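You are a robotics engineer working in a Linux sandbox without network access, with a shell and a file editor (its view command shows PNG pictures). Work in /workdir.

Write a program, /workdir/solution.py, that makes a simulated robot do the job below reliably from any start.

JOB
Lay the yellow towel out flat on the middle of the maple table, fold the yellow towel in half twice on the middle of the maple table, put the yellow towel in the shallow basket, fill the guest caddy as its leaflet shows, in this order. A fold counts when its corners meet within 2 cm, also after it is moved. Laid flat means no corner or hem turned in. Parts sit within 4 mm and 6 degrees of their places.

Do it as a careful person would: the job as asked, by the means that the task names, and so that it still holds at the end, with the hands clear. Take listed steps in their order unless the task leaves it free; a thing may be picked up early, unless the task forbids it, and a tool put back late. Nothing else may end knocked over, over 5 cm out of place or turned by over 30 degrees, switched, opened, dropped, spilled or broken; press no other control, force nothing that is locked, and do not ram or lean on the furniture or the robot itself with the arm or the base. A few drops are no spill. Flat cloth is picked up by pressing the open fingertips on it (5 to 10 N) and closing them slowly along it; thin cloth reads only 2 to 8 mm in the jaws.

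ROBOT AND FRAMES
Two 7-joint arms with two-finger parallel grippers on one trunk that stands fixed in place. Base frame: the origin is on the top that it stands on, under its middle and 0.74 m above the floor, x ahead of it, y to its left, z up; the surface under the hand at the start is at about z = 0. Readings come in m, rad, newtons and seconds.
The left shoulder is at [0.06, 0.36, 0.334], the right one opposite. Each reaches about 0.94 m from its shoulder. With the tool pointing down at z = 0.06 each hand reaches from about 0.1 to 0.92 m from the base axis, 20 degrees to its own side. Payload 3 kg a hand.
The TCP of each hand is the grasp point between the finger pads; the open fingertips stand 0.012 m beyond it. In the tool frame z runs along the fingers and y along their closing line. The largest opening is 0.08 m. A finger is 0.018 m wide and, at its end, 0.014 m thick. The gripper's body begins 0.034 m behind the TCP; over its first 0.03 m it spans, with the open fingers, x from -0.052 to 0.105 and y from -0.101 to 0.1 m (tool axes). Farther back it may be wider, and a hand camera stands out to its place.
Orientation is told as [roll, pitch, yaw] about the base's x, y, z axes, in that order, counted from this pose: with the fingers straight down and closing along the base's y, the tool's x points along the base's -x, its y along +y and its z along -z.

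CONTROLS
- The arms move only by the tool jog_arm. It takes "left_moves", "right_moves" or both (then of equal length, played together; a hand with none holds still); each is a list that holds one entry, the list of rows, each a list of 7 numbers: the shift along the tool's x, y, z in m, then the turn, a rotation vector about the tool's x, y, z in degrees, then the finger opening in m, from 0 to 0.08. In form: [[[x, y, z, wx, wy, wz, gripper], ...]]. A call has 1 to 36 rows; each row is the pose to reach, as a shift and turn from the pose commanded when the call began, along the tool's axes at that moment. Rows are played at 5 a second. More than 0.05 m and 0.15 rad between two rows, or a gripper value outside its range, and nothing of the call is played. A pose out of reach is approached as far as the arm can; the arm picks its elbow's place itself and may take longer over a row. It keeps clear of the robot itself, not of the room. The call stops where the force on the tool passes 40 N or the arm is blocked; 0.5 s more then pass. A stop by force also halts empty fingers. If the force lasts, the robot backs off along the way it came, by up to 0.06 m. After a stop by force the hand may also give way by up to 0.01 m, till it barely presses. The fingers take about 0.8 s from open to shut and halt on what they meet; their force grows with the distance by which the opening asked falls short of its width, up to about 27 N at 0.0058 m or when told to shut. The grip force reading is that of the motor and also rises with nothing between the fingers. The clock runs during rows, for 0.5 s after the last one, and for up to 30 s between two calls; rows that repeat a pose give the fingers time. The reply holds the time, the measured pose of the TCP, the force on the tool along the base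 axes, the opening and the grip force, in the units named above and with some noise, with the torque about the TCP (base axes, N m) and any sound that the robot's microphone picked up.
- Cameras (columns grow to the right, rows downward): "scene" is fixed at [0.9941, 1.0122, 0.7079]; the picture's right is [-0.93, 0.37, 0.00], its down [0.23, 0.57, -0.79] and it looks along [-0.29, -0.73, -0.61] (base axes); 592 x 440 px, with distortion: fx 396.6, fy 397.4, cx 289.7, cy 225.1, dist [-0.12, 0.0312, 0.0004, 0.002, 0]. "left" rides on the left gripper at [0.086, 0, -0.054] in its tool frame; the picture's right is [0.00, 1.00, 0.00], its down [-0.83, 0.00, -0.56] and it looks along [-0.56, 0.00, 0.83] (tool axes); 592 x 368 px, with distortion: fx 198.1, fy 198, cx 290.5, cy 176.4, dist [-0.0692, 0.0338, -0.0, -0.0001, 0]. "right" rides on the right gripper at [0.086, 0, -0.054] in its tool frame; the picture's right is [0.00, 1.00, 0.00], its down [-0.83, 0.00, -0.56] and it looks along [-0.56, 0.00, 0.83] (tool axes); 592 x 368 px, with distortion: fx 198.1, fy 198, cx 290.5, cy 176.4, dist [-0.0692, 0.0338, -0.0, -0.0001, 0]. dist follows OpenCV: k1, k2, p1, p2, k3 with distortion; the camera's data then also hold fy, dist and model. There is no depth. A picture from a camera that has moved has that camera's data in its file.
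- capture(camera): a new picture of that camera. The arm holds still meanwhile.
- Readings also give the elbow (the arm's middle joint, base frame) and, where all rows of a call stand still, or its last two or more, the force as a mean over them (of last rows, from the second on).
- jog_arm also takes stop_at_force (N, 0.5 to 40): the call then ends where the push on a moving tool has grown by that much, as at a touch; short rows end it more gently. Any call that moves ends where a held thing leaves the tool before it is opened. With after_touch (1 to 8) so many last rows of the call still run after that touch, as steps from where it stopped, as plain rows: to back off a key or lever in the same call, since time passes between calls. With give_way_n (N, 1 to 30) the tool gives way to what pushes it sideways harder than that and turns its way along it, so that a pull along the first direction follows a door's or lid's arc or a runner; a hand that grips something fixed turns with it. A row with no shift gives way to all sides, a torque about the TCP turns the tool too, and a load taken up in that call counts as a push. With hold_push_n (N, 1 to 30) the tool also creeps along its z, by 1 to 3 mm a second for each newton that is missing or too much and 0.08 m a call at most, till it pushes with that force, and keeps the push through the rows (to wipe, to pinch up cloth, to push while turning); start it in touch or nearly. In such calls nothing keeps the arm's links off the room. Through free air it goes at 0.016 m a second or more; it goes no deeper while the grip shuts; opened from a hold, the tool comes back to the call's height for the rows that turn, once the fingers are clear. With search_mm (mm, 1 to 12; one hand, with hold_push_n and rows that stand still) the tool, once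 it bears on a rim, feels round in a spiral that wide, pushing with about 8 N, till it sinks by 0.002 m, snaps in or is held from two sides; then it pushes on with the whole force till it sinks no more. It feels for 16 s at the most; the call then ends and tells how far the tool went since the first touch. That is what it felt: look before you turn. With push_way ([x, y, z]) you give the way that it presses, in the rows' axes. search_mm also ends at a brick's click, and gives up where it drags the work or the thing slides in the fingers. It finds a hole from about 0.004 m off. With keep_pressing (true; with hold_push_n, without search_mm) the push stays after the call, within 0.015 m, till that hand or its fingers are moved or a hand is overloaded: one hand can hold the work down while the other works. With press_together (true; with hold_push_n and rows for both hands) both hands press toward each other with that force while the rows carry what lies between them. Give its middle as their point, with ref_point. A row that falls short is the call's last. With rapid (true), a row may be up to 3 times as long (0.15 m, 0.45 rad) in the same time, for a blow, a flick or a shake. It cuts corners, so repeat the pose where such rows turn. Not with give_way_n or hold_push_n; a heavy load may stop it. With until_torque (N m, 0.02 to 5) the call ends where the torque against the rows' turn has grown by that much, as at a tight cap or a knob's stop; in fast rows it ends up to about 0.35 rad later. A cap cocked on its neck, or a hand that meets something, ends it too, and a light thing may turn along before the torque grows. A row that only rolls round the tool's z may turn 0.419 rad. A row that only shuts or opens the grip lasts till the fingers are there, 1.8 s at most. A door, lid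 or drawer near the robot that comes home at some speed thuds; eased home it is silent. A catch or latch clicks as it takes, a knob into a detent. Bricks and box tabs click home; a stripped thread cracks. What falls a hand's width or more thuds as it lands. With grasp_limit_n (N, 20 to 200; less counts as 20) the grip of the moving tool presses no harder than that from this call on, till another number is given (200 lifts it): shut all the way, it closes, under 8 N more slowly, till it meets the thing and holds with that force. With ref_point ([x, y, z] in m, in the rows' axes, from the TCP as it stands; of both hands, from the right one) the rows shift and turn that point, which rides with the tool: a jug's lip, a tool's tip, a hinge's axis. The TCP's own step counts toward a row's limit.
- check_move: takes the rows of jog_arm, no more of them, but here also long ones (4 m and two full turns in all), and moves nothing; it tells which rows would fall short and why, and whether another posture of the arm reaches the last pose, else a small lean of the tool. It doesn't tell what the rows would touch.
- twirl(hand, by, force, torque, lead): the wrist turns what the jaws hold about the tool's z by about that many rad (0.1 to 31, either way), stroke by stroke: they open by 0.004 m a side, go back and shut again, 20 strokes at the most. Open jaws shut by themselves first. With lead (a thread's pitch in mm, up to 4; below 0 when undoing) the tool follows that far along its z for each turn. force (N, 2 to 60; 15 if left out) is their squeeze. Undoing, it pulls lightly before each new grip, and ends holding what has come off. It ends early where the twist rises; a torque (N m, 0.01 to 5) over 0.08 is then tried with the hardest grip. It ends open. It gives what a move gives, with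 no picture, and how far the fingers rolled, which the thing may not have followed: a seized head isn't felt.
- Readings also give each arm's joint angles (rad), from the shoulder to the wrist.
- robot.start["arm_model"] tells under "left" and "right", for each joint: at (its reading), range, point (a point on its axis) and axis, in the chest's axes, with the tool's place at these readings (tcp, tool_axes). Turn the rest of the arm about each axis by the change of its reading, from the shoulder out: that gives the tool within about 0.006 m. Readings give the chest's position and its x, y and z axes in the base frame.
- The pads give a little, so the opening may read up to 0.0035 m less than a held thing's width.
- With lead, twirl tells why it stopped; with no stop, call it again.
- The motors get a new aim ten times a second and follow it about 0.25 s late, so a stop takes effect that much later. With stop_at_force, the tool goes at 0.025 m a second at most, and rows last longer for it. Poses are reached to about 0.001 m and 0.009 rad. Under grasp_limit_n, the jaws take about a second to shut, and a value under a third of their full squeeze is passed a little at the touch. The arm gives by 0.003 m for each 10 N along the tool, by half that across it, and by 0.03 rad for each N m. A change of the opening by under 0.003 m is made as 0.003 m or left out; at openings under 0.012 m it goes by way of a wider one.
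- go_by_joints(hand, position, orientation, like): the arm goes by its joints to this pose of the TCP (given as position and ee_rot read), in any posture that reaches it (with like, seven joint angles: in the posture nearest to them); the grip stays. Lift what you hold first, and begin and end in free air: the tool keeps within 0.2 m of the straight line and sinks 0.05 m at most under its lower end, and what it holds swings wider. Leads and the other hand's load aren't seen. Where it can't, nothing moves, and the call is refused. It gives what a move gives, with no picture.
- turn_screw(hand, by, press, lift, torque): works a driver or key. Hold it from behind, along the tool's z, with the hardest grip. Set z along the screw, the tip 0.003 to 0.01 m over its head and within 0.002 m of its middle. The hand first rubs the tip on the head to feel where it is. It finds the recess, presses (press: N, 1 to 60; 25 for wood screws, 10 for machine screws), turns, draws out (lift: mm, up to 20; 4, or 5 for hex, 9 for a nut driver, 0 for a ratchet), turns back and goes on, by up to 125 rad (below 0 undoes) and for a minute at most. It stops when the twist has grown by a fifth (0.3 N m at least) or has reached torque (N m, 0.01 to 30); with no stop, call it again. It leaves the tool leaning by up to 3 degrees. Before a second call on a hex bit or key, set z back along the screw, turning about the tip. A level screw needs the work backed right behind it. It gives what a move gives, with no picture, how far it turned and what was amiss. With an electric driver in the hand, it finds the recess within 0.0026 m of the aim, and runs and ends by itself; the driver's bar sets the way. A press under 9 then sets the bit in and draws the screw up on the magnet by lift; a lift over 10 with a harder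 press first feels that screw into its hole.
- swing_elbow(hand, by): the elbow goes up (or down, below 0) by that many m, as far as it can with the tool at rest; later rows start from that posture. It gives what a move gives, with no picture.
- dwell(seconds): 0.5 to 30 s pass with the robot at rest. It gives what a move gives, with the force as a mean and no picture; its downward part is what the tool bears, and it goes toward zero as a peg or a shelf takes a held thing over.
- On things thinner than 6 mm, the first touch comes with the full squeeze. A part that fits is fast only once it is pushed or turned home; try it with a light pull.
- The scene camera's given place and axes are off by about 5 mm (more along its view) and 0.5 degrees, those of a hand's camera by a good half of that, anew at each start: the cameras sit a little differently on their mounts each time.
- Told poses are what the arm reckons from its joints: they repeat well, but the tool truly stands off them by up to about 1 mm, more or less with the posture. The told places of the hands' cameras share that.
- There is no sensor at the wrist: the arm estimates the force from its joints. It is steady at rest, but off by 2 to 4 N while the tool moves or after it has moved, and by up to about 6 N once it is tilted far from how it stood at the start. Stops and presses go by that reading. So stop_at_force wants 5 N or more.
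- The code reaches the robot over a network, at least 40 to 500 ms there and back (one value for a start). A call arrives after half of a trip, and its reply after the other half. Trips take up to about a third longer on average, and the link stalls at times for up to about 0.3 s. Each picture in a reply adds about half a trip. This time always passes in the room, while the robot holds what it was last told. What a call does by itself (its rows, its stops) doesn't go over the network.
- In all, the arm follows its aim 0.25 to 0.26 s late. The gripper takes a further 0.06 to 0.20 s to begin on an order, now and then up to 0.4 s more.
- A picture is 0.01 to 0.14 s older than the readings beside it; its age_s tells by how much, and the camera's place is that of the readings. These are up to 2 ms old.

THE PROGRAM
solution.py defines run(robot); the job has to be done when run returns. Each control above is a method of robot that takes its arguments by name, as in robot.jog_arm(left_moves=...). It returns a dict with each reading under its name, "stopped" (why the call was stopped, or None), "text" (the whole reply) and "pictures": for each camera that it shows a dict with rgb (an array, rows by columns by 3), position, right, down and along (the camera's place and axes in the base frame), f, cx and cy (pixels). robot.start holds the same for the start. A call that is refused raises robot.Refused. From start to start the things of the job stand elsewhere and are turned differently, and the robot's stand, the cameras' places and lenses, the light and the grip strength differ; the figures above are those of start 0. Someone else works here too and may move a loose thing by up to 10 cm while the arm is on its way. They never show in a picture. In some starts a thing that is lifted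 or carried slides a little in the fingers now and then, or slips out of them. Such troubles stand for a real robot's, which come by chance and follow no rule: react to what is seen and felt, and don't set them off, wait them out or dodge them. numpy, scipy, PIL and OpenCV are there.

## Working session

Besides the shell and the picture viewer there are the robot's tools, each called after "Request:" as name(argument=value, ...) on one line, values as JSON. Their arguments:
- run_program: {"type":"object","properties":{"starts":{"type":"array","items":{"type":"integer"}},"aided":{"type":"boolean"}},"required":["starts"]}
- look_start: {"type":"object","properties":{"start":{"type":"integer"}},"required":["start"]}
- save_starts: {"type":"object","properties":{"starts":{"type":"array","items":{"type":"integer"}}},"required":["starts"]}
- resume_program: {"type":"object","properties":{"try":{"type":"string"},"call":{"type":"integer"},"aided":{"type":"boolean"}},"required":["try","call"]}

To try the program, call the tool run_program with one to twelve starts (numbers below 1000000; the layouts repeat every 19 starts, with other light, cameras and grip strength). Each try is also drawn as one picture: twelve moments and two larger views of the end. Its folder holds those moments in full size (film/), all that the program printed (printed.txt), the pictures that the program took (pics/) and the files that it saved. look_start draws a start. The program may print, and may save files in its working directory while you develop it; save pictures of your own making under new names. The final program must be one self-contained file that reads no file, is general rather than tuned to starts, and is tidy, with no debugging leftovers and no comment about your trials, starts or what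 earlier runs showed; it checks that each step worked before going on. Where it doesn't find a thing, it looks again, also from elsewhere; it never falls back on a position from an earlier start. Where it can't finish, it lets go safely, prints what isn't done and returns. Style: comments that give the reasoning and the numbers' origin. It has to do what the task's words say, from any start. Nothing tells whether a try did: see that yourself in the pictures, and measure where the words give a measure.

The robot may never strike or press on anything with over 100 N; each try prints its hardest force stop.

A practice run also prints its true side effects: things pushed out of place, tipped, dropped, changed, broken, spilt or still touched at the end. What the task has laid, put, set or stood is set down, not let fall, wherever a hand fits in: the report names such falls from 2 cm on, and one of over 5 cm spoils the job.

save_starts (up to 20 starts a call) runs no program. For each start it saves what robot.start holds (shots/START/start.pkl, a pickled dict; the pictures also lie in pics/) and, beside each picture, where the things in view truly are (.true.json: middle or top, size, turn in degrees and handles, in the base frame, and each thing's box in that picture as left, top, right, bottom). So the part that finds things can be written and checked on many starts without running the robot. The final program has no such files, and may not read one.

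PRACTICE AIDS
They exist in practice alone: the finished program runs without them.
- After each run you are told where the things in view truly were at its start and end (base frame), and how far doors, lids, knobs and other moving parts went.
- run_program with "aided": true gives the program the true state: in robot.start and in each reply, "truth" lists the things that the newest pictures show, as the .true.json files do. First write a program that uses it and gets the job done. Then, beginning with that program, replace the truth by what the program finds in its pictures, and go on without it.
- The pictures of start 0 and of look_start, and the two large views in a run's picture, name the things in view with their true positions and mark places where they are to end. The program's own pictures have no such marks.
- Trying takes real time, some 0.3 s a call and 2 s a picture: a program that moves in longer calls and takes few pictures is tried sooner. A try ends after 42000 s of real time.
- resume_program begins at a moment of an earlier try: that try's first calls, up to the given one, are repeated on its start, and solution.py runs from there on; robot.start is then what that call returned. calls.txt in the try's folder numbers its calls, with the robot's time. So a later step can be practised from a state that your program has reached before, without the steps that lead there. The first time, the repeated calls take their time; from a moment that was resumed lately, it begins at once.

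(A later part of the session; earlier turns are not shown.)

Request:
run_program(starts=[11,12,18,2,3,4], aided=true)

```text
start 11: the program ran to its end; ended at 102 s after 40 calls; force stops 0; side effects: none; picture: runs/009_start11/film.png
truly, at the start (base frame, m): yellow towel middle [0.537, 0.279, 0.022], its own corners [[0.521, 0.218, 0.003], [0.447, 0.337, 0.004], [0.51, 0.342, 0.041], [0.593, 0.185, 0.003]], 29% lying open; middle of the maple table top [0.46, 0.28, 0.0], turned 90.0 degrees; towel basket top [0.489, 0.637, 0.008], turned 93.0 degrees; bamboo guest caddy middle [0.644, -0.125, 0.008], turned 87.0 degrees; mini shampoo middle [0.403, -0.013, 0.043], turned 95.0 degrees; mini lotion middle [0.418, -0.168, 0.043], turned 95.0 degrees; mini body wash middle [0.408, -0.062, 0.043], turned 95.0 degrees; votive candle middle [0.413, -0.115, 0.025], turned 95.0 degrees; round guest dish middle [0.474, -0.02, 0.015], turned 95.0 degrees; guest cup middle [0.486, -0.149, 0.039], turned 95.0 degrees; round guest soap middle [0.482, -0.086, 0.015], turned 95.0 degrees; gray toiletry tray middle [0.447, -0.087, 0.007], turned 95.0 degrees; shallow basket middle [0.489, 0.637, 0.023], turned 93.0 degrees
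truly, at the end (base frame, m): yellow towel middle [0.55, 0.443, 0.019], its own corners [[0.672, 0.441, 0.039], [0.396, 0.371, 0.003], [0.618, 0.308, 0.023], [0.494, 0.416, 0.071]], 33% lying open; middle of the maple table top [0.46, 0.28, 0.0], turned 90.0 degrees; towel basket top [0.489, 0.637, 0.008], turned 93.0 degrees; bamboo guest caddy middle [0.644, -0.125, 0.008], turned 87.0 degrees; mini shampoo middle [0.403, -0.013, 0.043], turned 95.0 degrees; mini lotion middle [0.418, -0.168, 0.043], turned 95.0 degrees; mini body wash middle [0.408, -0.062, 0.043], turned 95.0 degrees; votive candle middle [0.413, -0.115, 0.025], turned 95.0 degrees; round guest dish middle [0.474, -0.02, 0.015], turned 95.0 degrees; guest cup middle [0.486, -0.149, 0.039], turned 95.0 degrees; round guest soap middle [0.482, -0.086, 0.015], turned 95.0 degrees; gray toiletry tray middle [0.447, -0.087, 0.007], turned 95.0 degrees; shallow basket middle [0.489, 0.637, 0.023], turned 93.0 degrees
  closed 11.2s [0.0172 8.8   ] [0.0175 7.2    0.0074]
pinch (0.018, 0.055, 7) t=17/154 [[521,218,3],[436,344,17],[531,362,42],[593,185,3]] 0.29 w 0.0074 0.0799
hang L=0.446 t=21/206 [[538,45,136],[507,51,424],[540,81,587],[606,105,178]] 0.09 w 0.0067 0.0799
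trail tip [0.5896 0.2046] [0.128  0.9918] t=27/278 [[590,204,9],[512,450,87],[571,482,246],[633,284,3]] 0.29 w 0.0067 0.0799
  closed 5.2s [0.0183 1.7   ] [0.0156 8.     0.0037]
pinch (0.028, 0.045, 9) t=42/399 [[590,202,16],[509,478,9],[574,374,57],[632,284,3]] 0.3 w 0.0037 0.0799
hang L=0.468 t=46/445 [[513,80,567],[550,67,184],[584,97,96],[503,44,336]] 0.1 w 0.0033 0.0799
trail tip [0.5561 0.2234] [-0.1965  0.9805] t=51/500 [[545,480,249],[527,425,3],[560,225,12],[483,462,28]] 0.27 w 0.0033 0.0799
  closed 4.5s [0.0185 4.1   ] [0.0165 8.9    0.0041]
pinch (0.028, 0.045, 9) t=60/583 [[545,480,249],[527,425,3],[560,228,18],[483,462,29]] 0.24 w 0.0033 0.0041
stopped stopped in row 5 (left hand): the force on the tool changed by as much as was asked; the commanded pose now lies on the row's line, as far along as the tool got
taut 0.46080184461436346 2.6s [-0.1 -3.8  1.1] [ 1.3  2.4 -1. ] 0.0033 0.0037
W t=69/680 [[451,517,300],[448,160,122],[447,56,302],[430,301,154]] 0.19 w 0.0033 0.0037
W seen t=77/763 [[672,503,51],[511,158,3],[670,4,28],[510,310,5]] 0.49 w 0.0033 0.0666
D [0.511 0.158 0.003] [0.5139 0.1561]
stopped stopped in row 11 (right hand): the held thing left the tool; the commanded pose is now the measured one
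  closed 5.1s [ 0.0178 -0.2   ] [0.017  3.3    0.0041]
pinch (0.028, 0.045, 9) t=85/827 [[672,503,52],[510,158,3],[656,5,23],[508,308,5]] 0.48 w 0.0033 0.0041
taut 0.3897006415185893 2.2s [-0.5  0.2  0.5] [ 2.1 -1.9  0.5] 0.003 0.0
taut t=93/896 [[432,441,330],[409,363,3],[625,292,19],[399,515,93]] 0.25 w 0.003 0.0
lay t=98/944 [[674,434,27],[397,373,6],[618,308,23],[502,428,84]] 0.32 w 0.003 0.0
flat? t=102/970 [[672,441,39],[396,371,3],[618,308,23],[494,416,71]] 0.33 w 0.0744 0.074

start 12: the program ran to its end; ended at 112 s after 40 calls; force stops 0; side effects: none; picture: runs/009_start12/film.png
truly, at the start (base frame, m): yellow towel middle [0.537, 0.179, 0.022], its own corners [[0.521, 0.118, 0.003], [0.447, 0.237, 0.004], [0.51, 0.242, 0.041], [0.593, 0.085, 0.003]], 29% lying open; middle of the maple table top [0.46, 0.18, 0.0], turned 90.0 degrees; towel basket top [0.524, 0.508, 0.008], turned 95.0 degrees; bamboo guest caddy middle [0.611, -0.205, 0.008], turned -86.0 degrees; mini shampoo middle [0.402, -0.098, 0.043], turned 90.0 degrees; mini lotion middle [0.4, -0.254, 0.043], turned 90.0 degrees; mini body wash middle [0.401, -0.148, 0.043], turned 90.0 degrees; votive candle middle [0.401, -0.201, 0.025], turned 90.0 degrees; round guest dish middle [0.471, -0.113, 0.015], turned 90.0 degrees; guest cup middle [0.47, -0.243, 0.039], turned 90.0 degrees; round guest soap middle [0.473, -0.18, 0.015], turned 90.0 degrees; shallow basket middle [0.524, 0.508, 0.023], turned 95.0 degrees; gray toiletry tray middle [0.438, -0.176, 0.007], turned 90.0 degrees
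truly, at the end (base frame, m): yellow towel middle [0.569, 0.342, 0.021], its own corners [[0.72, 0.351, 0.067], [0.467, 0.294, 0.016], [0.605, 0.226, 0.003], [0.51, 0.282, 0.019]], 25% lying open; middle of the maple table top [0.46, 0.18, 0.0], turned 90.0 degrees; towel basket top [0.524, 0.508, 0.008], turned 95.0 degrees; bamboo guest caddy middle [0.611, -0.205, 0.008], turned -86.0 degrees; mini shampoo middle [0.402, -0.098, 0.043], turned 90.0 degrees; mini lotion middle [0.4, -0.254, 0.043], turned 90.0 degrees; mini body wash middle [0.401, -0.148, 0.043], turned 90.0 degrees; votive candle middle [0.401, -0.201, 0.025], turned 90.0 degrees; round guest dish middle [0.471, -0.113, 0.015], turned 90.0 degrees; guest cup middle [0.47, -0.243, 0.039], turned 90.0 degrees; round guest soap middle [0.473, -0.18, 0.015], turned 90.0 degrees; shallow basket middle [0.524, 0.508, 0.023], turned 95.0 degrees; gray toiletry tray middle [0.438, -0.176, 0.007], turned 90.0 degrees
  closed 11.5s [0.0183 1.4   ] [0.0172 7.3    0.0084]
pinch (0.018, 0.055, 7) t=17/138 [[521,118,3],[446,243,8],[523,273,43],[593,85,3]] 0.29 w 0.0084 0.08
hang L=0.455 t=21/183 [[582,-74,126],[463,16,395],[543,-5,586],[606,-9,178]] 0.11 w 0.0082 0.08
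trail tip [0.6226 0.1114] [-0.1371  0.9906] t=27/244 [[626,108,3],[502,415,60],[575,398,256],[635,213,3]] 0.25 w 0.0082 0.08
  closed 4.1s [0.0177 4.2   ] [0.0169 9.6    0.005 ]
pinch (0.028, 0.045, 9) t=40/349 [[626,105,6],[542,415,70],[545,263,25],[634,212,3]] 0.25 w 0.005 0.08
hang L=0.407 t=45/395 [[519,-27,557],[558,91,243],[576,90,132],[495,70,342]] 0.11 w 0.0049 0.08
trail tip [0.5632 0.1333] [-0.1792  0.9838] t=50/444 [[549,372,177],[599,291,3],[537,142,3],[496,348,3]] 0.32 w 0.0049 0.08
  closed 3.7s [0.019 2.5  ] [0.0178 8.9    0.0041]
pinch (0.028, 0.045, 9) t=57/506 [[550,372,178],[596,289,3],[533,151,3],[493,345,3]] 0.3 w 0.0049 0.0041
stopped stopped in row 4 (right hand): the force on the tool changed by as much as was asked; the commanded pose now lies on the row's line, as far along as the tool got
taut 0.42280201040203197 1.8s [-0.2 -4.  -0.5] [ 0.3  5.  -0.2] 0.0048 0.0031
W t=66/593 [[441,410,298],[471,55,183],[484,16,275],[449,190,137]] 0.18 w 0.0048 0.0031
W seen t=75/682 [[660,396,49],[584,64,3],[713,-82,4],[592,193,3]] 0.43 w 0.0048 0.08
D [0.584 0.064 0.003] [0.58   0.0665]
  closed 13.5s [0.0181 2.1   ] [0.0165 9.2    0.0038]
pinch (0.028, 0.045, 9) t=91/824 [[660,396,49],[579,68,3],[702,-83,3],[595,188,3]] 0.41 w 0.0048 0.0038
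stopped stopped in row 12 (right hand): the held thing left the tool; the commanded pose is now the measured one
taut 0.3898015007667364 4.9s [ 0.3  0.  -0.9] [-1.2  0.9 -2.1] 0.0047 0.0
taut t=100/919 [[433,329,328],[452,291,15],[576,206,3],[381,386,107]] 0.2 w 0.0047 0.0
lay t=105/971 [[674,322,25],[467,294,18],[604,226,3],[511,283,25]] 0.24 w 0.0047 0.0
flat? t=111/1031 [[720,351,67],[467,294,16],[605,226,3],[510,282,19]] 0.25 w 0.08 0.08

start 18: the program ran to its end; ended at 110 s after 40 calls; force stops 0; side effects: none; picture: runs/009_start18/film.png
truly, at the start (base frame, m): yellow towel middle [0.537, 0.179, 0.022], its own corners [[0.521, 0.118, 0.003], [0.447, 0.237, 0.004], [0.51, 0.242, 0.041], [0.593, 0.085, 0.003]], 29% lying open; middle of the maple table top [0.46, 0.18, 0.0], turned 90.0 degrees; towel basket top [0.511, 0.521, 0.008], turned 78.0 degrees; bamboo guest caddy middle [0.628, -0.178, 0.008], turned -102.0 degrees; mini shampoo middle [0.408, -0.092, 0.043], turned 90.0 degrees; mini lotion middle [0.408, -0.248, 0.043], turned 90.0 degrees; mini body wash middle [0.408, -0.142, 0.043], turned 90.0 degrees; votive candle middle [0.408, -0.195, 0.025], turned 90.0 degrees; round guest dish middle [0.478, -0.106, 0.015], turned 90.0 degrees; guest cup middle [0.478, -0.236, 0.039], turned 90.0 degrees; round guest soap middle [0.48, -0.173, 0.015], turned 90.0 degrees; shallow basket middle [0.511, 0.521, 0.023], turned 78.0 degrees; gray toiletry tray middle [0.445, -0.17, 0.007], turned 90.0 degrees
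truly, at the end (base frame, m): yellow towel middle [0.572, 0.343, 0.02], its own corners [[0.76, 0.349, 0.015], [0.415, 0.252, 0.004], [0.646, 0.231, 0.004], [0.502, 0.376, 0.046]], 32% lying open; middle of the maple table top [0.46, 0.18, 0.0], turned 90.0 degrees; towel basket top [0.511, 0.524, 0.008], turned 80.0 degrees; bamboo guest caddy middle [0.628, -0.178, 0.008], turned -102.0 degrees; mini shampoo middle [0.408, -0.092, 0.043], turned 90.0 degrees; mini lotion middle [0.408, -0.248, 0.043], turned 90.0 degrees; mini body wash middle [0.408, -0.142, 0.043], turned 90.0 degrees; votive candle middle [0.408, -0.195, 0.025], turned 90.0 degrees; round guest dish middle [0.478, -0.106, 0.015], turned 90.0 degrees; guest cup middle [0.478, -0.236, 0.039], turned 90.0 degrees; round guest soap middle [0.48, -0.173, 0.015], turned 90.0 degrees; gray toiletry tray middle [0.445, -0.17, 0.007], turned 90.0 degrees; shallow basket middle [0.511, 0.524, 0.023], turned 80.0 degrees
  closed 6.0s [0.0181 5.3   ] [0.0176 7.     0.0083]
pinch (0.018, 0.055, 7) t=12/84 [[521,118,3],[449,252,15],[517,254,30],[593,85,3]] 0.28 w 0.0083 0.0799
hang L=0.442 t=17/138 [[610,-38,135],[469,-71,447],[542,-1,585],[616,10,180]] 0.09 w 0.0079 0.0799
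trail tip [0.608 0.103] [-0.3747  0.9272] t=23/204 [[614,99,3],[486,355,109],[574,401,240],[598,209,3]] 0.33 w 0.0079 0.0799
  closed 4.4s [0.0173 2.3   ] [0.0156 9.6    0.0052]
pinch (0.028, 0.045, 9) t=39/324 [[621,103,13],[501,318,7],[592,225,33],[592,209,3]] 0.31 w 0.0052 0.0799
hang L=0.438 t=44/379 [[525,-29,563],[555,-42,194],[552,49,112],[504,75,364]] 0.1 w 0.005 0.0799
trail tip [0.5851 0.141 ] [0.7388 0.6739] t=49/427 [[557,370,214],[577,193,27],[589,138,5],[515,432,23]] 0.31 w 0.005 0.0799
  closed 3.9s [0.0195 4.5   ] [0.0177 8.9    0.0079]
pinch (0.028, 0.045, 9) t=56/494 [[557,370,214],[581,185,36],[598,148,20],[515,432,23]] 0.3 w 0.005 0.0079
stopped stopped in row 5 (left hand): the force on the tool changed by as much as was asked; the commanded pose now lies on the row's line, as far along as the tool got
taut 0.46280019446841203 2.8s [ 1.3 -4.3  0.3] [0.5 5.1 0.5] 0.005 0.0076
W t=65/593 [[438,429,295],[440,43,179],[453,-80,303],[471,259,101]] 0.18 w 0.005 0.0076
W seen t=75/701 [[657,417,47],[547,43,3],[676,-74,11],[555,263,3]] 0.54 w 0.005 0.0799
D [0.547 0.043 0.003] [0.5421 0.0455]
  closed 8.2s [0.0174 0.2   ] [0.0155 9.     0.0041]
pinch (0.028, 0.045, 9) t=86/797 [[658,417,47],[544,42,3],[676,-74,11],[555,263,3]] 0.53 w 0.005 0.0041
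stopped stopped in row 8 (right hand): the held thing left the tool; the commanded pose is now the measured one
taut 0.39000217948108956 7.3s [ 1.2 -1.1  0.2] [-0.7  1.   0.4] 0.0049 0.0
taut t=99/897 [[435,329,323],[391,258,3],[630,211,3],[471,434,120]] 0.28 w 0.0049 0.0
lay t=104/937 [[676,322,20],[415,253,5],[646,231,4],[504,376,47]] 0.3 w 0.005 0.0
flat? t=108/978 [[760,349,15],[415,252,4],[646,231,4],[502,376,46]] 0.32 w 0.0799 0.0799

start 2: the program ran to its end; ended at 93 s after 40 calls; force stops 0; side effects: fingertip towel is still touched; picture: runs/009_start2/film.png
truly, at the start (base frame, m): yellow towel middle [0.537, 0.279, 0.022], its own corners [[0.521, 0.218, 0.003], [0.447, 0.337, 0.004], [0.51, 0.342, 0.041], [0.593, 0.185, 0.003]], 29% lying open; middle of the maple table top [0.46, 0.28, 0.0], turned 90.0 degrees; towel basket top [0.494, 0.623, 0.008], turned 108.0 degrees; bamboo guest caddy middle [0.632, -0.13, 0.008], turned -99.0 degrees; mini shampoo middle [0.415, 0.006, 0.043], turned 90.0 degrees; mini lotion middle [0.415, -0.15, 0.043], turned 90.0 degrees; mini body wash middle [0.415, -0.044, 0.043], turned 90.0 degrees; votive candle middle [0.415, -0.097, 0.025], turned 90.0 degrees; round guest dish middle [0.485, -0.008, 0.015], turned 90.0 degrees; guest cup middle [0.485, -0.138, 0.039], turned 90.0 degrees; round guest soap middle [0.487, -0.075, 0.015], turned 90.0 degrees; gray toiletry tray middle [0.452, -0.072, 0.007], turned 90.0 degrees; shallow basket middle [0.494, 0.623, 0.023], turned 108.0 degrees; guest caddy leaflet middle [0.216, 0.035, 0.133], turned 98.0 degrees
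truly, at the end (base frame, m): yellow towel middle [0.642, 0.278, 0.013], its own corners [[0.673, 0.509, 0.049], [0.718, 0.222, 0.003], [0.717, 0.063, 0.012], [0.486, 0.35, 0.01]], 43% lying open; middle of the maple table top [0.46, 0.28, 0.0], turned 90.0 degrees; towel basket top [0.494, 0.623, 0.008], turned 108.0 degrees; bamboo guest caddy middle [0.632, -0.13, 0.008], turned -99.0 degrees; round guest dish middle [0.485, -0.008, 0.015], turned 90.0 degrees; round guest soap middle [0.487, -0.075, 0.015], turned 90.0 degrees; shallow basket middle [0.494, 0.623, 0.023], turned 108.0 degrees; gray toiletry tray middle [0.452, -0.072, 0.007], turned 90.0 degrees
  closed 4.2s [0.017 2.3  ] [0.0149 7.7    0.0083]
pinch (0.018, 0.055, 7) t=9/62 [[521,218,3],[446,344,9],[507,335,39],[593,185,3]] 0.29 w 0.0083 0.08
hang L=0.423 t=13/100 [[604,19,139],[472,89,420],[531,50,580],[600,116,185]] 0.13 w 0.008 0.08
trail tip [0.612  0.1813] [-0.1803  0.9836] t=18/152 [[611,182,3],[504,503,55],[559,449,220],[598,307,3]] 0.33 w 0.008 0.08
  closed 4.3s [0.0172 3.2   ] [ 0.0157 10.1     0.0045]
pinch (0.028, 0.045, 9) t=33/272 [[613,179,13],[516,511,11],[542,348,23],[598,307,3]] 0.35 w 0.0045 0.08
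hang L=0.465 t=37/324 [[515,80,563],[572,121,178],[593,115,94],[480,135,324]] 0.11 w 0.0037 0.08
trail tip [0.5846 0.243 ] [-0.1869  0.9824] t=42/371 [[545,479,242],[628,316,11],[584,243,8],[531,511,3]] 0.34 w 0.0037 0.08
  closed 3.4s [0.022 8.3  ] [0.0172 7.3    0.    ]
pinch (0.028, 0.045, 9) t=50/429 [[545,479,242],[636,322,10],[604,248,6],[531,511,3]] 0.33 w 0.0037 0.0
  closed 4.6s [0.0221 9.9   ] [0.0168 8.9    0.0045]
pinch (0.035, 0.055, 10) t=57/488 [[545,480,242],[635,321,10],[597,247,12],[531,511,3]] 0.31 w 0.0037 0.0045
taut 0.4670032655132082 2.2s [ 0.1 -3.1 -0.3] [-0.1  3.7  1.3] 0.0037 0.0045
W t=65/571 [[453,523,299],[484,148,261],[445,67,283],[463,336,103]] 0.19 w 0.0037 0.0045
W seen t=77/677 [[673,509,49],[710,178,3],[696,23,7],[488,346,10]] 0.42 w 0.0037 0.0665
D [0.71  0.178 0.003] [0.7117 0.1774]
  closed 3.2s [ 0.0276 16.    ] [0.023 7.7   0.   ]
pinch (0.028, 0.045, 9) t=83/739 [[673,509,49],[718,200,3],[706,40,10],[487,348,10]] 0.43 w 0.0037 0.0
  closed 5.2s [ 0.0327 16.8   ] [0.0282 9.2    0.    ]
pinch (0.035, 0.055, 10) t=92/816 [[673,509,49],[719,228,3],[724,71,21],[486,350,10]] 0.43 w 0.0037 0.0

start 3: the program ran to its end; ended at 90 s after 29 calls; force stops 0; side effects: fingertip towel is still touched; picture: runs/009_start3/film.png
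truly, at the start (base frame, m): yellow towel middle [0.537, 0.179, 0.022], its own corners [[0.521, 0.118, 0.003], [0.447, 0.237, 0.004], [0.51, 0.242, 0.041], [0.593, 0.085, 0.003]], 29% lying open; middle of the maple table top [0.46, 0.18, 0.0], turned 90.0 degrees; towel basket top [0.534, 0.545, 0.008], turned 103.0 degrees; bamboo guest caddy middle [0.636, -0.131, 0.008], turned -83.0 degrees; mini shampoo middle [0.419, -0.094, 0.043], turned 93.0 degrees; mini lotion middle [0.427, -0.25, 0.043], turned 93.0 degrees; mini body wash middle [0.422, -0.144, 0.043], turned 93.0 degrees; votive candle middle [0.425, -0.197, 0.025], turned 93.0 degrees; round guest dish middle [0.49, -0.105, 0.015], turned 93.0 degrees; guest cup middle [0.497, -0.235, 0.039], turned 93.0 degrees; round guest soap middle [0.495, -0.172, 0.015], turned 93.0 degrees; gray toiletry tray middle [0.46, -0.17, 0.007], turned 93.0 degrees; guest caddy leaflet middle [0.198, -0.076, 0.133], turned 98.0 degrees; shallow basket middle [0.534, 0.545, 0.023], turned 103.0 degrees; red t-shirt middle [0.347, -0.461, 0.036], its own corners (two of the hem, then the upper outer ends) [[0.426, -0.457, 0.005], [0.354, -0.465, 0.005], [0.298, -0.363, 0.005], [0.402, -0.538, 0.005]], the middle of its top edge [0.263, -0.438, 0.009], 20% lying open; small wash tub middle [0.35, -0.452, 0.023], turned 90.0 degrees
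truly, at the end (base frame, m): yellow towel middle [0.543, 0.346, 0.02], its own corners [[0.378, 0.307, 0.003], [0.675, 0.406, 0.05], [0.464, 0.397, 0.01], [0.633, 0.195, 0.007]], 37% lying open; middle of the maple table top [0.46, 0.18, 0.0], turned 90.0 degrees; towel basket top [0.534, 0.545, 0.008], turned 103.0 degrees; bamboo guest caddy middle [0.636, -0.131, 0.008], turned -83.0 degrees; mini shampoo middle [0.419, -0.094, 0.043], turned 93.0 degrees; mini lotion middle [0.427, -0.25, 0.043], turned 93.0 degrees; mini body wash middle [0.422, -0.144, 0.043], turned 93.0 degrees; votive candle middle [0.425, -0.197, 0.025], turned 93.0 degrees; round guest dish middle [0.49, -0.105, 0.015], turned 93.0 degrees; guest cup middle [0.497, -0.235, 0.039], turned 93.0 degrees; round guest soap middle [0.495, -0.172, 0.015], turned 93.0 degrees; shallow basket middle [0.534, 0.545, 0.023], turned 103.0 degrees; gray toiletry tray middle [0.46, -0.17, 0.007], turned 93.0 degrees; guest caddy leaflet middle [0.198, -0.076, 0.133], turned 98.0 degrees
  closed 10.2s [ 0.0217 10.7   ] [0.0229 7.     0.008 ]
pinch (0.018, 0.055, 7) t=15/120 [[513,120,4],[447,236,3],[509,242,41],[590,75,3]] 0.29 w 0.008 0.08
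hang L=0.363 t=20/168 [[529,-15,467],[495,7,201],[567,123,241],[510,15,436]] 0.14 w 0.0076 0.08
trail tip [0.5357 0.1327] [0.3216 0.9469] t=26/234 [[561,357,59],[538,133,3],[583,283,3],[534,356,38]] 0.27 w 0.0076 0.08
  closed 9.2s [0.0176 0.6   ] [0.016 9.3   0.008]
pinch (0.028, 0.045, 9) t=44/384 [[565,348,27],[534,138,20],[583,282,3],[532,346,23]] 0.25 w 0.008 0.08
hang L=0.431 t=48/420 [[503,-41,195],[513,-15,569],[543,29,335],[602,63,107]] 0.15 w 0.006 0.08
trail tip [0.6014 0.1381] [-0.2401  0.9707] t=53/462 [[539,173,7],[544,388,216],[577,360,8],[604,138,3]] 0.38 w 0.006 0.08
  closed 8.1s [ 0.0183 -0.4   ] [0.0157 8.2    0.0056]
pinch (0.028, 0.045, 9) t=65/568 [[552,174,8],[545,388,216],[578,359,8],[605,135,3]] 0.35 w 0.006 0.0056
stopped stopped in row 4 (right hand): the held thing left the tool; the commanded pose is now the measured one
taut 0.46940002130379155 11.8s [ 1.  -1.2 -0.4] [ 1.3 -0.7 -0.3] 0.006 0.0
W t=79/697 [[372,292,3],[456,423,301],[475,367,72],[632,195,9]] 0.28 w 0.006 0.0
W seen t=88/781 [[378,307,3],[676,406,49],[464,397,10],[633,195,7]] 0.37 w 0.006 0.08
D [0.378 0.307 0.003] [0.4013 0.2881]
blocked

start 4: the program ran to its end; ended at 70 s after 28 calls; force stops 0; side effects: fingertip towel is still touched; picture: runs/009_start4/film.png
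truly, at the start (base frame, m): yellow towel middle [0.537, 0.229, 0.022], its own corners [[0.521, 0.168, 0.003], [0.447, 0.287, 0.004], [0.51, 0.292, 0.041], [0.593, 0.135, 0.003]], 29% lying open; middle of the maple table top [0.46, 0.23, 0.0], turned 90.0 degrees; towel basket top [0.522, 0.573, 0.008], turned 80.0 degrees; bamboo guest caddy middle [0.633, -0.095, 0.008], turned 95.0 degrees; mini shampoo middle [0.404, -0.067, 0.043], turned 96.0 degrees; mini lotion middle [0.421, -0.222, 0.043], turned 96.0 degrees; mini body wash middle [0.41, -0.117, 0.043], turned 96.0 degrees; votive candle middle [0.415, -0.169, 0.025], turned 96.0 degrees; round guest dish middle [0.475, -0.073, 0.015], turned 96.0 degrees; guest cup middle [0.49, -0.202, 0.039], turned 96.0 degrees; round guest soap middle [0.485, -0.14, 0.015], turned 96.0 degrees; gray toiletry tray middle [0.45, -0.14, 0.007], turned 96.0 degrees; shallow basket middle [0.522, 0.573, 0.023], turned 80.0 degrees
truly, at the end (base frame, m): yellow towel middle [0.524, 0.379, 0.023], its own corners [[0.517, 0.266, 0.014], [0.677, 0.46, 0.038], [0.473, 0.399, 0.021], [0.5, 0.207, 0.003]], 28% lying open; middle of the maple table top [0.46, 0.23, 0.0], turned 90.0 degrees; towel basket top [0.517, 0.577, 0.008], turned 79.0 degrees; bamboo guest caddy middle [0.633, -0.095, 0.008], turned 95.0 degrees; mini shampoo middle [0.404, -0.067, 0.043], turned 96.0 degrees; mini lotion middle [0.421, -0.222, 0.043], turned 96.0 degrees; mini body wash middle [0.41, -0.117, 0.043], turned 96.0 degrees; votive candle middle [0.415, -0.169, 0.025], turned 96.0 degrees; round guest dish middle [0.475, -0.073, 0.015], turned 96.0 degrees; guest cup middle [0.49, -0.202, 0.039], turned 96.0 degrees; round guest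 soap middle [0.485, -0.14, 0.015], turned 96.0 degrees; shallow basket middle [0.517, 0.577, 0.023], turned 79.0 degrees; gray toiletry tray middle [0.45, -0.14, 0.007], turned 96.0 degrees; guest caddy leaflet middle [0.217, -0.022, 0.133], turned 92.0 degrees
  closed 4.5s [0.0211 9.    ] [0.0217 7.2    0.0084]
pinch (0.018, 0.055, 7) t=9/71 [[509,172,9],[447,286,3],[509,292,41],[585,121,3]] 0.29 w 0.0084 0.08
hang L=0.364 t=12/107 [[523,69,510],[480,88,196],[505,135,186],[526,53,442]] 0.11 w 0.0083 0.08
trail tip [0.4814 0.188 ] [0.5781 0.816 ] t=17/161 [[558,458,94],[480,189,3],[528,201,6],[572,403,42]] 0.31 w 0.0083 0.08
  closed 8.0s [0.0187 6.6   ] [0.0186 9.     0.0083]
pinch (0.028, 0.045, 9) t=33/307 [[557,421,40],[480,187,11],[523,209,2],[575,399,8]] 0.26 w 0.0083 0.08
hang L=0.456 t=37/337 [[526,-46,192],[512,33,562],[497,-18,332],[506,108,86]] 0.14 w 0.0066 0.08
trail tip [0.512  0.1677] [-0.3107  0.9505] t=41/378 [[623,262,3],[540,434,232],[525,375,21],[510,169,3]] 0.33 w 0.0066 0.08
  closed 8.0s [0.0185 2.    ] [0.0163 9.6    0.0046]
pinch (0.028, 0.045, 9) t=52/468 [[615,247,3],[540,434,232],[528,369,21],[512,165,3]] 0.32 w 0.0066 0.0046
stopped stopped in row 3 (right hand): the held thing left the tool; the commanded pose is now the measured one
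taut 0.4709002123592641 2.1s [-0.1 -0.9 -0.1] [ 0.4  1.1 -0.4] 0.004 0.0
W t=61/532 [[517,264,15],[456,478,290],[469,383,59],[500,207,3]] 0.22 w 0.004 0.0
W seen t=70/628 [[517,266,14],[677,460,38],[473,399,21],[500,207,3]] 0.28 w 0.004 0.0796
D [0.517 0.266 0.014] [0.5555 0.2867]
```

```bash
cd /workdir; ls; ls runs; cat dev/base0.py dev/vis0.py
```

```text
dev
pics
runs
shots
solution.py
start0
v
002_start3
003_start3
005_start11
005_start18
006_start11
007_start11
008_start11
009_start11
009_start12
009_start18
009_start2
009_start3
009_start4
import time, json, pickle
import numpy as np, cv2
from scipy.spatial.transform import Rotation as Rot, Slerp
np.set_printoptions(precision=4, suppress=True, linewidth=160)
DOWN = np.diag([-1.0, 1.0, -1.0])
def rpy(r=0,p=0,y=0):
    return Rot.from_euler('xyz',[r,p,y],degrees=True).as_matrix()@DOWN
class Bot:
    def __init__(s, robot):
        s.r=robot; s.last=robot.start; s.grip={h:robot.start[h+'_grip_width'] for h in('left','right')}
        for h in s.grip:
            if s.grip[h]<0.015: s.grip[h]=0.0
        s.truth=robot.start.get('truth')
    def note(s,rep):
        if 'left_position' in rep: s.last=rep
        if rep.get('truth'): s.truth=rep['truth']
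        return rep
    def pos(s,h): return np.array(s.last[h+'_position'])
    def rot(s,h): return Rot.from_euler('xyz',s.last[h+'_ee_rot']).as_matrix()@DOWN
    def force(s,h): return np.array(s.last[h+'_contact_force'])
    def width(s,h): return s.last[h+'_grip_width']
    def rows(s,h,poses):
        p0,R0=s.pos(h),s.rot(h)
        return [[*map(float,R0.T@(p-p0)),*map(float,np.degrees(Rot.from_matrix(R0.T@R).as_rotvec())),float(g)] for p,R,g in poses]
    def play(s,paths,**kw):
        n=len(next(iter(paths.values())))
        for i in range(0,n,36):
            rep=s.note(s.r.jog_arm(**{h+'_moves':[s.rows(h,p[i:i+36])] for h,p in paths.items()},**kw))
            for h,p in paths.items(): s.grip[h]=p[i:i+36][-1][2]
            if rep['stopped']: print('stopped',rep['stopped']); break
        return rep
    def move(s,way,step=0.04,turn=0.12,hold=0,**kw):
        """way: {hand:[(p,R,g),...]} None keeps"""
        cur={h:(s.pos(h),s.rot(h),s.grip[h]) for h in way}; paths={h:[] for h in way}
        for k in range(len(next(iter(way.values())))):
            tg={}; n=1
            for h in way:
                w=list(way[h][k])+[None]*3
                tg[h]=tuple(cur[h][i] if w[i] is None else (np.array(w[i],float) if i<2 else w[i]) for i in range(3))
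                n=max(n,int(np.ceil(np.linalg.norm(tg[h][0]-cur[h][0])/step)),int(np.ceil(Rot.from_matrix(cur[h][1].T@tg[h][1]).magnitude()/turn)))
            for h in way:
                rv=Rot.from_matrix(cur[h][1].T@tg[h][1]).as_rotvec()
                for i in range(1,n+1):
                    t=i/n
                    paths[h].append((cur[h][0]+t*(tg[h][0]-cur[h][0]),cur[h][1]@Rot.from_rotvec(rv*t).as_matrix(),cur[h][2]+t*(tg[h][2]-cur[h][2])))
                cur[h]=tg[h]
        for h in way: paths[h]+=[paths[h][-1]]*hold
        return s.play(paths,**kw)
    def go(s,h,p=None,R=None,g=None,**kw): return s.move({h:[(p,R,g)]},**kw)
    def cap(s,c):
        rep=s.note(s.r.capture(camera=c)); return rep['pictures'][c]
    def thing(s,name):
        t=s.truth
        if isinstance(t,dict): t=t['things']
        for x in t:
            if x['name']==name: return x
def project(pic,P):
    d=np.asarray(P,float)-np.asarray(pic['position'])
    z=d@np.asarray(pic['along']); zz=np.maximum(z,1e-3)
    x=d@np.asarray(pic['right'])/zz; y=d@np.asarray(pic['down'])/zz
    k1,k2,p1,p2,k3=pic['dist']; r2=np.minimum(x*x+y*y,6.0)
    k=1+r2*(k1+r2*(k2+r2*k3))
    u=pic['f']*(x*k+2*p1*x*y+p2*(r2+2*x*x))+pic['cx']; v=pic['fy']*(y*k+p1*(r2+2*y*y)+2*p2*x*y)+pic['cy']
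    return np.where((z>1e-3)[...,None],np.stack([u,v],-1),-1e4)
def rays(pic,uv):
    K=np.array([[pic['f'],0,pic['cx']],[0,pic['fy'],pic['cy']],[0,0,1]])
    n=cv2.undistortPointsIter(np.asarray(uv,float).reshape(-1,1,2),K,np.array(pic['dist'],float),None,None,(3,40,1e-8)).reshape(-1,2)
    return n[:,:1]*np.asarray(pic['right'])+n[:,1:]*np.asarray(pic['down'])+np.asarray(pic['along'])
def on_plane(pic,uv,z=0.0):
    d=rays(pic,uv); o=np.asarray(pic['position'])
    return o+d*((z-o[2])/d[:,2:])
```

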